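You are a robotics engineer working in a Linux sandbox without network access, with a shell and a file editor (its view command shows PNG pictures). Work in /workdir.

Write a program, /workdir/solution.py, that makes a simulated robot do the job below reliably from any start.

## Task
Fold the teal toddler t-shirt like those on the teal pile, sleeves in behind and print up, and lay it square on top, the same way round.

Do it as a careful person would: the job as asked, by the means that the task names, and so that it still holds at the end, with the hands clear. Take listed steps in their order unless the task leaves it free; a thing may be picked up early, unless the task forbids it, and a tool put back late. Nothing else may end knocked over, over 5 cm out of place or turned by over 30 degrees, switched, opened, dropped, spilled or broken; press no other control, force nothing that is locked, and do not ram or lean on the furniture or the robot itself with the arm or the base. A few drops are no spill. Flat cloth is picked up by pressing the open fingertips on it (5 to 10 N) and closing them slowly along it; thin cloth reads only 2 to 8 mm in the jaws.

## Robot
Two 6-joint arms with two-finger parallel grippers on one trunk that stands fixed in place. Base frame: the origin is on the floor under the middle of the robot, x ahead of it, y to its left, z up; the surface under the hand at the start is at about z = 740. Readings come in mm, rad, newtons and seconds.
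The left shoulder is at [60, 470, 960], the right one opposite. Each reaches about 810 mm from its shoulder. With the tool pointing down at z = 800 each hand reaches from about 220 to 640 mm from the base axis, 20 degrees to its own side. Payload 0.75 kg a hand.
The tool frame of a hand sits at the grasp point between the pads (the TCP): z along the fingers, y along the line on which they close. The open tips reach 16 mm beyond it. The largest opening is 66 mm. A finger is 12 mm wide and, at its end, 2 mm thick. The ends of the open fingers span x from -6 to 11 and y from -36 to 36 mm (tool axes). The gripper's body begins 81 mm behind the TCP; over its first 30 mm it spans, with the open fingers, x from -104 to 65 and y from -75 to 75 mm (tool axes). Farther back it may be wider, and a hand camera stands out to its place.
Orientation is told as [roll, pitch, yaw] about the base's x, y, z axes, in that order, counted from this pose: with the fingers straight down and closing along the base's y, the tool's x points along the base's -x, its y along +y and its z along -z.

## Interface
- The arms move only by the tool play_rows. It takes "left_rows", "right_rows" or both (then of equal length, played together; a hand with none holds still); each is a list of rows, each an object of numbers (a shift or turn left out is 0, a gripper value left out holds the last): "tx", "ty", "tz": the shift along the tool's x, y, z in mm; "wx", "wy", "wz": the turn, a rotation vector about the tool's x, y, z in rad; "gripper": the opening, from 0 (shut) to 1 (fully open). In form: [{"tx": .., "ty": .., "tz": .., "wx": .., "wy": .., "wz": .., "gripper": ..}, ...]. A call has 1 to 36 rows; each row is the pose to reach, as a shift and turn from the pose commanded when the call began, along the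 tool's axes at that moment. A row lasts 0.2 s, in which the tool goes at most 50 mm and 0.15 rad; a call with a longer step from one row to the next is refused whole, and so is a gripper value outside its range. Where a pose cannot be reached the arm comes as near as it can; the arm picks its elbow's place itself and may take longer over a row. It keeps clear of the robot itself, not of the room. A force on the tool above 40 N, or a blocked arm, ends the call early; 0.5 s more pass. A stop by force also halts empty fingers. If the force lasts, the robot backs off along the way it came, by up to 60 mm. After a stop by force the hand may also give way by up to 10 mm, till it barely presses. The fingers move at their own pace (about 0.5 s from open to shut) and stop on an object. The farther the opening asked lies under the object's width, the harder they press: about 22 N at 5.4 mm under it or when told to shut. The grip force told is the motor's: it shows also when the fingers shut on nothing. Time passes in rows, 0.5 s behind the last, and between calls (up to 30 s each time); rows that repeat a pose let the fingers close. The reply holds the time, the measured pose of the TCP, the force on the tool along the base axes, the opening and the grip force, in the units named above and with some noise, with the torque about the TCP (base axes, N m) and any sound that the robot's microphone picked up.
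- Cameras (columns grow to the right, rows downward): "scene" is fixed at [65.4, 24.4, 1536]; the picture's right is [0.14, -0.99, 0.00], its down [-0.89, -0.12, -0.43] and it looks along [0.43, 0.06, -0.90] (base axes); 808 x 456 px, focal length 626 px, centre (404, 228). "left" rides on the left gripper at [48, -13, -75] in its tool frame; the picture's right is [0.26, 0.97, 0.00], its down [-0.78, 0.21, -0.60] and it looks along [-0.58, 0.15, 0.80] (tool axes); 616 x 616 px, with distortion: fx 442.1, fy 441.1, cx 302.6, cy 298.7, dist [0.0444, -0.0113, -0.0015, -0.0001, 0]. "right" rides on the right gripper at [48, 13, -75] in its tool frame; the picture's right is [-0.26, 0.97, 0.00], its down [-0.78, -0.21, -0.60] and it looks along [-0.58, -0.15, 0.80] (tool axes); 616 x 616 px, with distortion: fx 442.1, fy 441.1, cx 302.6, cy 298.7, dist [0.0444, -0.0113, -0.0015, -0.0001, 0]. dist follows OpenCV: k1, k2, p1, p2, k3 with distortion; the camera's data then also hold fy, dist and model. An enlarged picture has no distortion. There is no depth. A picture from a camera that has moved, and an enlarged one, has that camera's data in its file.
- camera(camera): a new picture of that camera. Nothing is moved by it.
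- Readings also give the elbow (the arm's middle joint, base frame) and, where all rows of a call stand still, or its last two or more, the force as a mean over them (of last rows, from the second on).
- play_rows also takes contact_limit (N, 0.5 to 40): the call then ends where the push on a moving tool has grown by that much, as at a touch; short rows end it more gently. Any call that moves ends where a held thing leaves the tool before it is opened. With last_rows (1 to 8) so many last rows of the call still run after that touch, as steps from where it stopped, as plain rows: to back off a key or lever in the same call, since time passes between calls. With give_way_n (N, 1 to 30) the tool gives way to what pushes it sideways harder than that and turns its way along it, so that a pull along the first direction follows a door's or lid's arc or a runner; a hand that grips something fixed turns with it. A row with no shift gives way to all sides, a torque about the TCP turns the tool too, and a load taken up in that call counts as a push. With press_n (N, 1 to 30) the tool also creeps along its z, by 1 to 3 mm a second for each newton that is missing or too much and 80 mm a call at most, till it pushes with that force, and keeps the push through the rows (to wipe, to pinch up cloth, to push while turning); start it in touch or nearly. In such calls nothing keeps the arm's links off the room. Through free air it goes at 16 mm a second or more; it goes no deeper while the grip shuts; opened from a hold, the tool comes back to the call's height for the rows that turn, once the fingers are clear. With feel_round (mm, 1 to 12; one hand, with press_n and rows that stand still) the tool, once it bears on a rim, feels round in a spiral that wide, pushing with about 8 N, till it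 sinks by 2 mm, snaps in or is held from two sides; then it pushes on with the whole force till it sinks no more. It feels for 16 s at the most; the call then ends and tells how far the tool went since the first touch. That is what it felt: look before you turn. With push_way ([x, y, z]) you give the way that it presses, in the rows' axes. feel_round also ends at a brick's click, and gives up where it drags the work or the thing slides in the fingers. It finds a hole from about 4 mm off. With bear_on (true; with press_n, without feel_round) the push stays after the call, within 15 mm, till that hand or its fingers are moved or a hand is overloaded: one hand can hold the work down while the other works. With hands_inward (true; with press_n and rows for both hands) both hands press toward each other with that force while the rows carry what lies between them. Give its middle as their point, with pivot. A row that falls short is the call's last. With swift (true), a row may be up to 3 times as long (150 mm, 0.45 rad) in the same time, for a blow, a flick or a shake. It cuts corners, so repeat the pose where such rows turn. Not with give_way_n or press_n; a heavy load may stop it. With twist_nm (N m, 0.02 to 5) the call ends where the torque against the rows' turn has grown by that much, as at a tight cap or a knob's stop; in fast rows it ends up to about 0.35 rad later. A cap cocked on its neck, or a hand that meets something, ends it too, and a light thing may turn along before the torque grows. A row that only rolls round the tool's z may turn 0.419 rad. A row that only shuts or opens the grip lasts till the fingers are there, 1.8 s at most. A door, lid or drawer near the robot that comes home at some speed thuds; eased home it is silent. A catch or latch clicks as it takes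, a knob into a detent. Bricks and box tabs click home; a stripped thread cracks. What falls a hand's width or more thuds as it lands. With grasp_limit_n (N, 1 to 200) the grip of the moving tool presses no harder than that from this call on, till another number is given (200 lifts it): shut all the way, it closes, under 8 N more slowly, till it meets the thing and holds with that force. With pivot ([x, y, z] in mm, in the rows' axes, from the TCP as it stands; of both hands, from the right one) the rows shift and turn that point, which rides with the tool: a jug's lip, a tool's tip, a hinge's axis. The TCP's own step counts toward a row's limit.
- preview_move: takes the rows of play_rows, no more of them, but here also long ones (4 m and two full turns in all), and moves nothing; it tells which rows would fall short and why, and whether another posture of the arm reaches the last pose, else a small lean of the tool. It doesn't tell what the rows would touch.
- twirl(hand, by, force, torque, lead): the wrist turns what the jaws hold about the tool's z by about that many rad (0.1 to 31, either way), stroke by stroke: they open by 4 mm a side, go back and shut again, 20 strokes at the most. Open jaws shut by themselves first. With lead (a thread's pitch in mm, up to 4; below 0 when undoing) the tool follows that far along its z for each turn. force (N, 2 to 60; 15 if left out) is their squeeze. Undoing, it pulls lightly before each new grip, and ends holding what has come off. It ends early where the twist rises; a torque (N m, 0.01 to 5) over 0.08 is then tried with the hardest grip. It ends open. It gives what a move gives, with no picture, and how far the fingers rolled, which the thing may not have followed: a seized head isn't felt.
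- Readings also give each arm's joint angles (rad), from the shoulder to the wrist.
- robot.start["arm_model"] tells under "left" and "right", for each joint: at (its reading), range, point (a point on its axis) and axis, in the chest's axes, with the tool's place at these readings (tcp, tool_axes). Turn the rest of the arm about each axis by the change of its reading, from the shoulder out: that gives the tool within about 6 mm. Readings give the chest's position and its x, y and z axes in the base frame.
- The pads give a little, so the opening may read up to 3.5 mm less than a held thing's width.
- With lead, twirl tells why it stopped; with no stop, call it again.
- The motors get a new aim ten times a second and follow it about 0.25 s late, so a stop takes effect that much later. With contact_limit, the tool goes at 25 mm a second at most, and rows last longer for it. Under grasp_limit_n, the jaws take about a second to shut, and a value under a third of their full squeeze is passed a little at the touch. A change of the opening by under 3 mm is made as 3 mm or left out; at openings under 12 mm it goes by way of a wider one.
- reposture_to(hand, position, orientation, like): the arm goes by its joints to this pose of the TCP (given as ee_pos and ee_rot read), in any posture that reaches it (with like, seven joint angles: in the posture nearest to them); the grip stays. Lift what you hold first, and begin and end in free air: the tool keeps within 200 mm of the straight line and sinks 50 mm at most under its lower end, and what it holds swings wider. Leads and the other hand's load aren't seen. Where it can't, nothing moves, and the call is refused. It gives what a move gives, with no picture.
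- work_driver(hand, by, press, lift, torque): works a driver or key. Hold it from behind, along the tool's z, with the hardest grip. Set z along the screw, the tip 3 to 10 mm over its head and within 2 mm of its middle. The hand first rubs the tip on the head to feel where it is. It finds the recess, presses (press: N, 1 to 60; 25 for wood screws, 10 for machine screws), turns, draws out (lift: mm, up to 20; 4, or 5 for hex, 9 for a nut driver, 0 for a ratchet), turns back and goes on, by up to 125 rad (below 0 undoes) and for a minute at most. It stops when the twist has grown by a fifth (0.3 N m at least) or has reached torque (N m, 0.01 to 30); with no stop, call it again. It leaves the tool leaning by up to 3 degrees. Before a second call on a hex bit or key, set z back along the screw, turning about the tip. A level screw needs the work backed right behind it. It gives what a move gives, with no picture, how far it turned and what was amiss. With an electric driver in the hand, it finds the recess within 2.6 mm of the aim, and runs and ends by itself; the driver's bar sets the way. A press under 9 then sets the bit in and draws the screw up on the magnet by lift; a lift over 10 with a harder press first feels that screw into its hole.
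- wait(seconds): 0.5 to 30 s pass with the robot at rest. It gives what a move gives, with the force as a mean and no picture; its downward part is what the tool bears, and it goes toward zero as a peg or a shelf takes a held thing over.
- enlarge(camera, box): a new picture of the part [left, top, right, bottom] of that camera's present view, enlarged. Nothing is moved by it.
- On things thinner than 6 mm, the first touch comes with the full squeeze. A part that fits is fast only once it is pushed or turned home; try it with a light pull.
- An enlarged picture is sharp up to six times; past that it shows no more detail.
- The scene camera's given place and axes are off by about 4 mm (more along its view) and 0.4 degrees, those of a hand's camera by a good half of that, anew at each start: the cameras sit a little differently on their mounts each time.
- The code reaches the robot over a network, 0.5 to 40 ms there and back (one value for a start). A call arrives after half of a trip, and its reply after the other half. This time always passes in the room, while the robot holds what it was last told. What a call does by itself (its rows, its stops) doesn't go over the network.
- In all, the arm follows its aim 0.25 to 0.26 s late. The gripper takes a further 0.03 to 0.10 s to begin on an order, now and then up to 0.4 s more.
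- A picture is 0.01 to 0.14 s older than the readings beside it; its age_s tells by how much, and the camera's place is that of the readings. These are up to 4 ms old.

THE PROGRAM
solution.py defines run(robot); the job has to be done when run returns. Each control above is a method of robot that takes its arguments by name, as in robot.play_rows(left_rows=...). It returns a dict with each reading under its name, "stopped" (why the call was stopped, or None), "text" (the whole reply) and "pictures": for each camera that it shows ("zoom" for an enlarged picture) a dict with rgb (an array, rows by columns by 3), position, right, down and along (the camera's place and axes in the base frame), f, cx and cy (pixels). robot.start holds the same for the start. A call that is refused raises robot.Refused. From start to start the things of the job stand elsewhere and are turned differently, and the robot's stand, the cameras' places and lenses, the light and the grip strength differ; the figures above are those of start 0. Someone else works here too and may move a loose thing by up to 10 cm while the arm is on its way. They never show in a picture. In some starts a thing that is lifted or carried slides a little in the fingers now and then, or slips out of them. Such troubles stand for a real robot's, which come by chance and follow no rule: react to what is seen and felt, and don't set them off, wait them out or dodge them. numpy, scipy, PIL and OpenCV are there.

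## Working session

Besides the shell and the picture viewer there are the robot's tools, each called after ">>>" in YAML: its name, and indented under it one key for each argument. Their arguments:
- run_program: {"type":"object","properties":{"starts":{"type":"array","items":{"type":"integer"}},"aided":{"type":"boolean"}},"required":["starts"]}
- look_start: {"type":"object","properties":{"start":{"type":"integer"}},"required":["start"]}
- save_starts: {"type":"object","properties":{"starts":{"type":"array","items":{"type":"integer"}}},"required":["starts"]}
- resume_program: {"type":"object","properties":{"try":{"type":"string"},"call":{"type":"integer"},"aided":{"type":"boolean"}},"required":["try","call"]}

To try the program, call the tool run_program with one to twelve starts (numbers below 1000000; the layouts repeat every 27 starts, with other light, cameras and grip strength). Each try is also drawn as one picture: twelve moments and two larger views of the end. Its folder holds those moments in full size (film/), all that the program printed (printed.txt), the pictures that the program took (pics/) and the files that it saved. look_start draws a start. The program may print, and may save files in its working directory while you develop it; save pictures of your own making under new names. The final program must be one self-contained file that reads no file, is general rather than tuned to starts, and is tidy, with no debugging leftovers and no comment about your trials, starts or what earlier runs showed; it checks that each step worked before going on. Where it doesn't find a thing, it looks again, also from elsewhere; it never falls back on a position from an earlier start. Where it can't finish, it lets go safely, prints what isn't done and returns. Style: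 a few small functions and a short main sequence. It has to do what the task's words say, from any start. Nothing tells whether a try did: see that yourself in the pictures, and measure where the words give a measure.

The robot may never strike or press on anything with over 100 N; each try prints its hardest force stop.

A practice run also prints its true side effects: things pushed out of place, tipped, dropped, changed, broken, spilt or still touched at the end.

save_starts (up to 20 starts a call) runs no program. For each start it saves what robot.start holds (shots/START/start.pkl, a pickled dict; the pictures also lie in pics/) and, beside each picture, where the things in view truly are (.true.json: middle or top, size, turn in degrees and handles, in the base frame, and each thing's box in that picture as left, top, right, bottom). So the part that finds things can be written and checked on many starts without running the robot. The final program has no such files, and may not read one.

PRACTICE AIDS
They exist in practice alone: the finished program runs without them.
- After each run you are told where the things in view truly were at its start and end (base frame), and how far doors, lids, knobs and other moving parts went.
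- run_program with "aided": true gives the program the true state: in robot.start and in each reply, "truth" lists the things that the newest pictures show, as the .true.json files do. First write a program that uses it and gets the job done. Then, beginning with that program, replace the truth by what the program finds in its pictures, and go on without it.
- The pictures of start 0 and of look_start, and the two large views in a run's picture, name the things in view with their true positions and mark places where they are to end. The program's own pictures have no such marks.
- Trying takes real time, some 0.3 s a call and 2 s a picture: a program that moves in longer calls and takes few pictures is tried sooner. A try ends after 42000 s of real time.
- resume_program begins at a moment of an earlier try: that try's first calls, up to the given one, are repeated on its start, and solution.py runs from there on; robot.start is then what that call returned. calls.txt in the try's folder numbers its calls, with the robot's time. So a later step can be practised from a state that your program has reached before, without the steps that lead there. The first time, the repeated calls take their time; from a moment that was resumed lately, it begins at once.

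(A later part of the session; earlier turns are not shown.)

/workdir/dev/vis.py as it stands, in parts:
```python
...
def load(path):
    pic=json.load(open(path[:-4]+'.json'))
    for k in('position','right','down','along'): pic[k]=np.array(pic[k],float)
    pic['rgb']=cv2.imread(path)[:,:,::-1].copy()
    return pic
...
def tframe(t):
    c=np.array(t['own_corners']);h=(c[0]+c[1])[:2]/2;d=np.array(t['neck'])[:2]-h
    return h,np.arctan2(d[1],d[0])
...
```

>>> run_program:
  starts: [13,40,67,94,121,148,175,202,229,256,283,310]
  aided: true

```text
start 13: the program ran to its end; ended at 94 s after 49 calls; force stops 1, the hardest at 43 N; side effects: pressed pile was pushed out of place; pressed tee is still touched; picture: runs/024_start13/film.png
truly, at the start (base frame, mm): teal toddler t-shirt middle [460.0, 15.0, 742.0], its own corners (two of the hem, then the upper outer ends) [[256.0, -137.0, 742.0], [254.0, 164.0, 742.0], [559.0, 246.0, 743.0], [562.0, -214.0, 743.0]], the middle of its top edge [640.0, 16.0, 742.0], 100% lying open; folded teal t-shirt middle [333.0, -415.0, 770.0], turned -75.0 degrees; folded teal t-shirt middle [336.0, -405.0, 750.0], turned -77.0 degrees
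truly, at the end (base frame, mm): teal toddler t-shirt middle [442.0, 107.0, 750.0], its own corners (two of the hem, then the upper outer ends) [[346.0, 159.0, 758.0], [360.0, 41.0, 756.0], [430.0, 130.0, 756.0], [416.0, 78.0, 751.0]], the middle of its top edge [344.0, 113.0, 742.0], 29% lying open; folded teal t-shirt middle [340.0, -160.0, 770.0], turned -87.0 degrees; folded teal t-shirt middle [341.0, -165.0, 750.0], turned -87.0 degrees

start 40: the program ran to its end; ended at 103 s after 49 calls; force stops 1, the hardest at 44 N; side effects: pressed pile was pushed out of place; pressed tee is still touched; picture: runs/024_start40/film.png
truly, at the start (base frame, mm): teal toddler t-shirt middle [460.0, 15.0, 742.0], its own corners (two of the hem, then the upper outer ends) [[256.0, -137.0, 742.0], [254.0, 164.0, 742.0], [559.0, 246.0, 743.0], [562.0, -214.0, 743.0]], the middle of its top edge [640.0, 16.0, 742.0], 100% lying open; folded teal t-shirt middle [333.0, -415.0, 770.0], turned -75.0 degrees; folded teal t-shirt middle [336.0, -405.0, 750.0], turned -77.0 degrees
truly, at the end (base frame, mm): teal toddler t-shirt middle [440.0, 112.0, 750.0], its own corners (two of the hem, then the upper outer ends) [[346.0, 166.0, 754.0], [362.0, 48.0, 761.0], [420.0, 145.0, 752.0], [411.0, 83.0, 756.0]], the middle of its top edge [341.0, 115.0, 742.0], 30% lying open; folded teal t-shirt middle [339.0, -158.0, 770.0], turned -87.0 degrees; folded teal t-shirt middle [341.0, -163.0, 750.0], turned -86.0 degrees

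start 67: the program ran to its end; ended at 101 s after 49 calls; force stops 1, the hardest at 61 N; side effects: pressed pile was pushed out of place; pressed tee is still touched; picture: runs/024_start67/film.png
truly, at the start (base frame, mm): teal toddler t-shirt middle [460.0, 15.0, 742.0], its own corners (two of the hem, then the upper outer ends) [[256.0, -137.0, 742.0], [254.0, 164.0, 742.0], [559.0, 246.0, 743.0], [563.0, -214.0, 743.0]], the middle of its top edge [640.0, 17.0, 742.0], 100% lying open; folded teal t-shirt middle [333.0, -415.0, 770.0], turned -75.0 degrees
truly, at the end (base frame, mm): teal toddler t-shirt middle [438.0, 108.0, 750.0], its own corners (two of the hem, then the upper outer ends) [[349.0, 168.0, 756.0], [348.0, 44.0, 755.0], [426.0, 143.0, 752.0], [406.0, 81.0, 754.0]], the middle of its top edge [340.0, 115.0, 742.0], 30% lying open; folded teal t-shirt middle [341.0, -158.0, 770.0], turned -87.0 degrees; folded teal t-shirt middle [343.0, -163.0, 750.0], turned -86.0 degrees

start 94: the program ran to its end; ended at 102 s after 49 calls; force stops 1, the hardest at 44 N; side effects: pressed pile was pushed out of place; pressed tee is still touched; picture: runs/024_start94/film.png
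truly, at the start (base frame, mm): teal toddler t-shirt middle [460.0, 15.0, 742.0], its own corners (two of the hem, then the upper outer ends) [[256.0, -137.0, 742.0], [254.0, 164.0, 742.0], [559.0, 246.0, 743.0], [562.0, -214.0, 743.0]], the middle of its top edge [640.0, 16.0, 742.0], 100% lying open; folded teal t-shirt middle [333.0, -415.0, 770.0], turned -75.0 degrees; folded teal t-shirt middle [336.0, -405.0, 750.0], turned -77.0 degrees
truly, at the end (base frame, mm): teal toddler t-shirt middle [437.0, 123.0, 750.0], its own corners (two of the hem, then the upper outer ends) [[338.0, 172.0, 755.0], [395.0, 44.0, 751.0], [416.0, 141.0, 756.0], [411.0, 91.0, 752.0]], the middle of its top edge [337.0, 116.0, 742.0], 33% lying open; folded teal t-shirt middle [340.0, -159.0, 770.0], turned -87.0 degrees; folded teal t-shirt middle [341.0, -163.0, 750.0], turned -87.0 degrees

start 121: the program ran to its end; ended at 99 s after 49 calls; force stops 1, the hardest at 49 N; side effects: pressed pile was pushed out of place; pressed tee is still touched; picture: runs/024_start121/film.png
truly, at the start (base frame, mm): teal toddler t-shirt middle [460.0, 15.0, 742.0], its own corners (two of the hem, then the upper outer ends) [[256.0, -137.0, 742.0], [254.0, 164.0, 742.0], [559.0, 246.0, 743.0], [563.0, -214.0, 743.0]], the middle of its top edge [640.0, 17.0, 742.0], 100% lying open; folded teal t-shirt middle [333.0, -415.0, 770.0], turned -75.0 degrees; folded teal t-shirt middle [337.0, -405.0, 750.0], turned -77.0 degrees
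truly, at the end (base frame, mm): teal toddler t-shirt middle [447.0, 103.0, 751.0], its own corners (two of the hem, then the upper outer ends) [[357.0, 167.0, 754.0], [378.0, 31.0, 751.0], [426.0, 128.0, 755.0], [416.0, 83.0, 755.0]], the middle of its top edge [343.0, 112.0, 742.0], 30% lying open; folded teal t-shirt middle [339.0, -159.0, 770.0], turned -87.0 degrees; folded teal t-shirt middle [341.0, -164.0, 750.0], turned -86.0 degrees

start 148: the program ran to its end; ended at 53 s after 31 calls; force stops 0; side effects: none; picture: runs/024_start148/film.png
truly, at the start (base frame, mm): teal toddler t-shirt middle [460.0, 15.0, 742.0], its own corners (two of the hem, then the upper outer ends) [[256.0, -137.0, 742.0], [254.0, 164.0, 742.0], [559.0, 246.0, 743.0], [562.0, -214.0, 743.0]], the middle of its top edge [640.0, 16.0, 742.0], 100% lying open; folded teal t-shirt middle [333.0, -415.0, 770.0], turned -75.0 degrees; folded teal t-shirt middle [336.0, -405.0, 750.0], turned -77.0 degrees
truly, at the end (base frame, mm): teal toddler t-shirt middle [454.0, 3.0, 751.0], its own corners (two of the hem, then the upper outer ends) [[544.0, -46.0, 762.0], [534.0, 84.0, 757.0], [481.0, -30.0, 752.0], [491.0, 30.0, 752.0]], the middle of its top edge [558.0, -6.0, 742.0], 31% lying open; folded teal t-shirt middle [336.0, -405.0, 750.0], turned -77.0 degrees; folded teal t-shirt middle [333.0, -415.0, 770.0], turned -75.0 degrees

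start 175: the program ran to its end; ended at 44 s after 30 calls; force stops 0; side effects: none; picture: runs/024_start175/film.png
truly, at the start (base frame, mm): teal toddler t-shirt middle [460.0, 15.0, 742.0], its own corners (two of the hem, then the upper outer ends) [[256.0, -137.0, 742.0], [254.0, 164.0, 742.0], [559.0, 246.0, 743.0], [562.0, -214.0, 743.0]], the middle of its top edge [640.0, 16.0, 742.0], 100% lying open; folded teal t-shirt middle [333.0, -415.0, 770.0], turned -75.0 degrees; folded teal t-shirt middle [336.0, -405.0, 750.0], turned -77.0 degrees
truly, at the end (base frame, mm): teal toddler t-shirt middle [461.0, -34.0, 746.0], its own corners (two of the hem, then the upper outer ends) [[251.0, -75.0, 747.0], [275.0, 67.0, 747.0], [549.0, -80.0, 753.0], [560.0, -8.0, 752.0]], the middle of its top edge [637.0, -62.0, 742.0], 59% lying open; folded teal t-shirt middle [333.0, -415.0, 770.0], turned -75.0 degrees; folded teal t-shirt middle [336.0, -405.0, 750.0], turned -77.0 degrees

start 202: the program ran to its end; ended at 100 s after 53 calls; force stops 1, the hardest at 42 N; side effects: pressed pile was pushed out of place; pressed tee is still touched; picture: runs/024_start202/film.png
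truly, at the start (base frame, mm): teal toddler t-shirt middle [460.0, 15.0, 742.0], its own corners (two of the hem, then the upper outer ends) [[256.0, -137.0, 742.0], [254.0, 164.0, 742.0], [559.0, 246.0, 743.0], [562.0, -214.0, 743.0]], the middle of its top edge [640.0, 16.0, 742.0], 100% lying open; folded teal t-shirt middle [333.0, -415.0, 770.0], turned -75.0 degrees; folded teal t-shirt middle [336.0, -405.0, 750.0], turned -77.0 degrees
truly, at the end (base frame, mm): teal toddler t-shirt middle [352.0, 111.0, 751.0], its own corners (two of the hem, then the upper outer ends) [[457.0, 183.0, 747.0], [454.0, 44.0, 747.0], [336.0, 83.0, 745.0], [341.0, 133.0, 745.0]], the middle of its top edge [439.0, 110.0, 746.0], 32% lying open; folded teal t-shirt middle [339.0, -158.0, 770.0], turned -87.0 degrees; folded teal t-shirt middle [341.0, -163.0, 750.0], turned -87.0 degrees

start 229: the program ran to its end; ended at 98 s after 56 calls; force stops 0; side effects: pressed pile was pushed out of place; pressed tee is still touched; picture: runs/024_start229/film.png
truly, at the start (base frame, mm): teal toddler t-shirt middle [460.0, 15.0, 742.0], its own corners (two of the hem, then the upper outer ends) [[256.0, -137.0, 742.0], [254.0, 164.0, 742.0], [559.0, 246.0, 743.0], [562.0, -214.0, 743.0]], the middle of its top edge [640.0, 16.0, 742.0], 100% lying open; folded teal t-shirt middle [333.0, -415.0, 770.0], turned -75.0 degrees; folded teal t-shirt middle [336.0, -405.0, 750.0], turned -77.0 degrees
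truly, at the end (base frame, mm): teal toddler t-shirt middle [339.0, 110.0, 748.0], its own corners (two of the hem, then the upper outer ends) [[531.0, 188.0, 747.0], [531.0, 73.0, 747.0], [247.0, 116.0, 756.0], [246.0, 65.0, 759.0]], the middle of its top edge [170.0, 88.0, 747.0], 53% lying open; folded teal t-shirt middle [341.0, -159.0, 770.0], turned -87.0 degrees; folded teal t-shirt middle [343.0, -164.0, 750.0], turned -87.0 degrees

start 256: the program ran to its end; ended at 56 s after 35 calls; force stops 0; side effects: none; picture: runs/024_start256/film.png
truly, at the start (base frame, mm): teal toddler t-shirt middle [460.0, 15.0, 742.0], its own corners (two of the hem, then the upper outer ends) [[256.0, -137.0, 742.0], [254.0, 164.0, 742.0], [559.0, 246.0, 743.0], [562.0, -214.0, 743.0]], the middle of its top edge [640.0, 16.0, 742.0], 100% lying open; folded teal t-shirt middle [333.0, -415.0, 770.0], turned -75.0 degrees; folded teal t-shirt middle [336.0, -405.0, 750.0], turned -77.0 degrees
truly, at the end (base frame, mm): teal toddler t-shirt middle [389.0, 66.0, 754.0], its own corners (two of the hem, then the upper outer ends) [[279.0, -53.0, 747.0], [241.0, 93.0, 748.0], [394.0, 22.0, 750.0], [476.0, 10.0, 770.0]], the middle of its top edge [371.0, 107.0, 775.0], 36% lying open

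start 283: the program ran to its end; ended at 128 s after 74 calls; force stops 0; side effects: none; picture: runs/024_start283/film.png
truly, at the start (base frame, mm): teal toddler t-shirt middle [460.0, 15.0, 742.0], its own corners (two of the hem, then the upper outer ends) [[256.0, -137.0, 742.0], [254.0, 164.0, 742.0], [559.0, 246.0, 743.0], [562.0, -214.0, 743.0]], the middle of its top edge [640.0, 16.0, 742.0], 100% lying open; folded teal t-shirt middle [333.0, -415.0, 770.0], turned -75.0 degrees; folded teal t-shirt middle [336.0, -405.0, 750.0], turned -77.0 degrees
truly, at the end (base frame, mm): teal toddler t-shirt middle [324.0, -424.0, 794.0], its own corners (two of the hem, then the upper outer ends) [[422.0, -324.0, 796.0], [444.0, -459.0, 786.0], [300.0, -455.0, 786.0], [273.0, -406.0, 786.0]], the middle of its top edge [403.0, -417.0, 786.0], 32% lying open; folded teal t-shirt middle [343.0, -405.0, 770.0], turned -82.0 degrees; folded teal t-shirt middle [345.0, -402.0, 750.0], turned -82.0 degrees

start 310: the program ran to its end; ended at 95 s after 53 calls; force stops 1, the hardest at 40 N; side effects: pressed pile was pushed out of place; picture: runs/024_start310/film.png
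truly, at the start (base frame, mm): teal toddler t-shirt middle [460.0, 15.0, 742.0], its own corners (two of the hem, then the upper outer ends) [[256.0, -137.0, 742.0], [254.0, 164.0, 742.0], [559.0, 246.0, 743.0], [562.0, -214.0, 743.0]], the middle of its top edge [640.0, 16.0, 742.0], 100% lying open; folded teal t-shirt middle [333.0, -415.0, 770.0], turned -75.0 degrees; folded teal t-shirt middle [336.0, -405.0, 750.0], turned -77.0 degrees
truly, at the end (base frame, mm): teal toddler t-shirt middle [347.0, 117.0, 752.0], its own corners (two of the hem, then the upper outer ends) [[455.0, 201.0, 747.0], [463.0, 48.0, 747.0], [327.0, 106.0, 745.0], [321.0, 155.0, 750.0]], the middle of its top edge [436.0, 130.0, 746.0], 32% lying open; folded teal t-shirt middle [341.0, -159.0, 770.0], turned -87.0 degrees; folded teal t-shirt middle [343.0, -164.0, 750.0], turned -86.0 degrees
```

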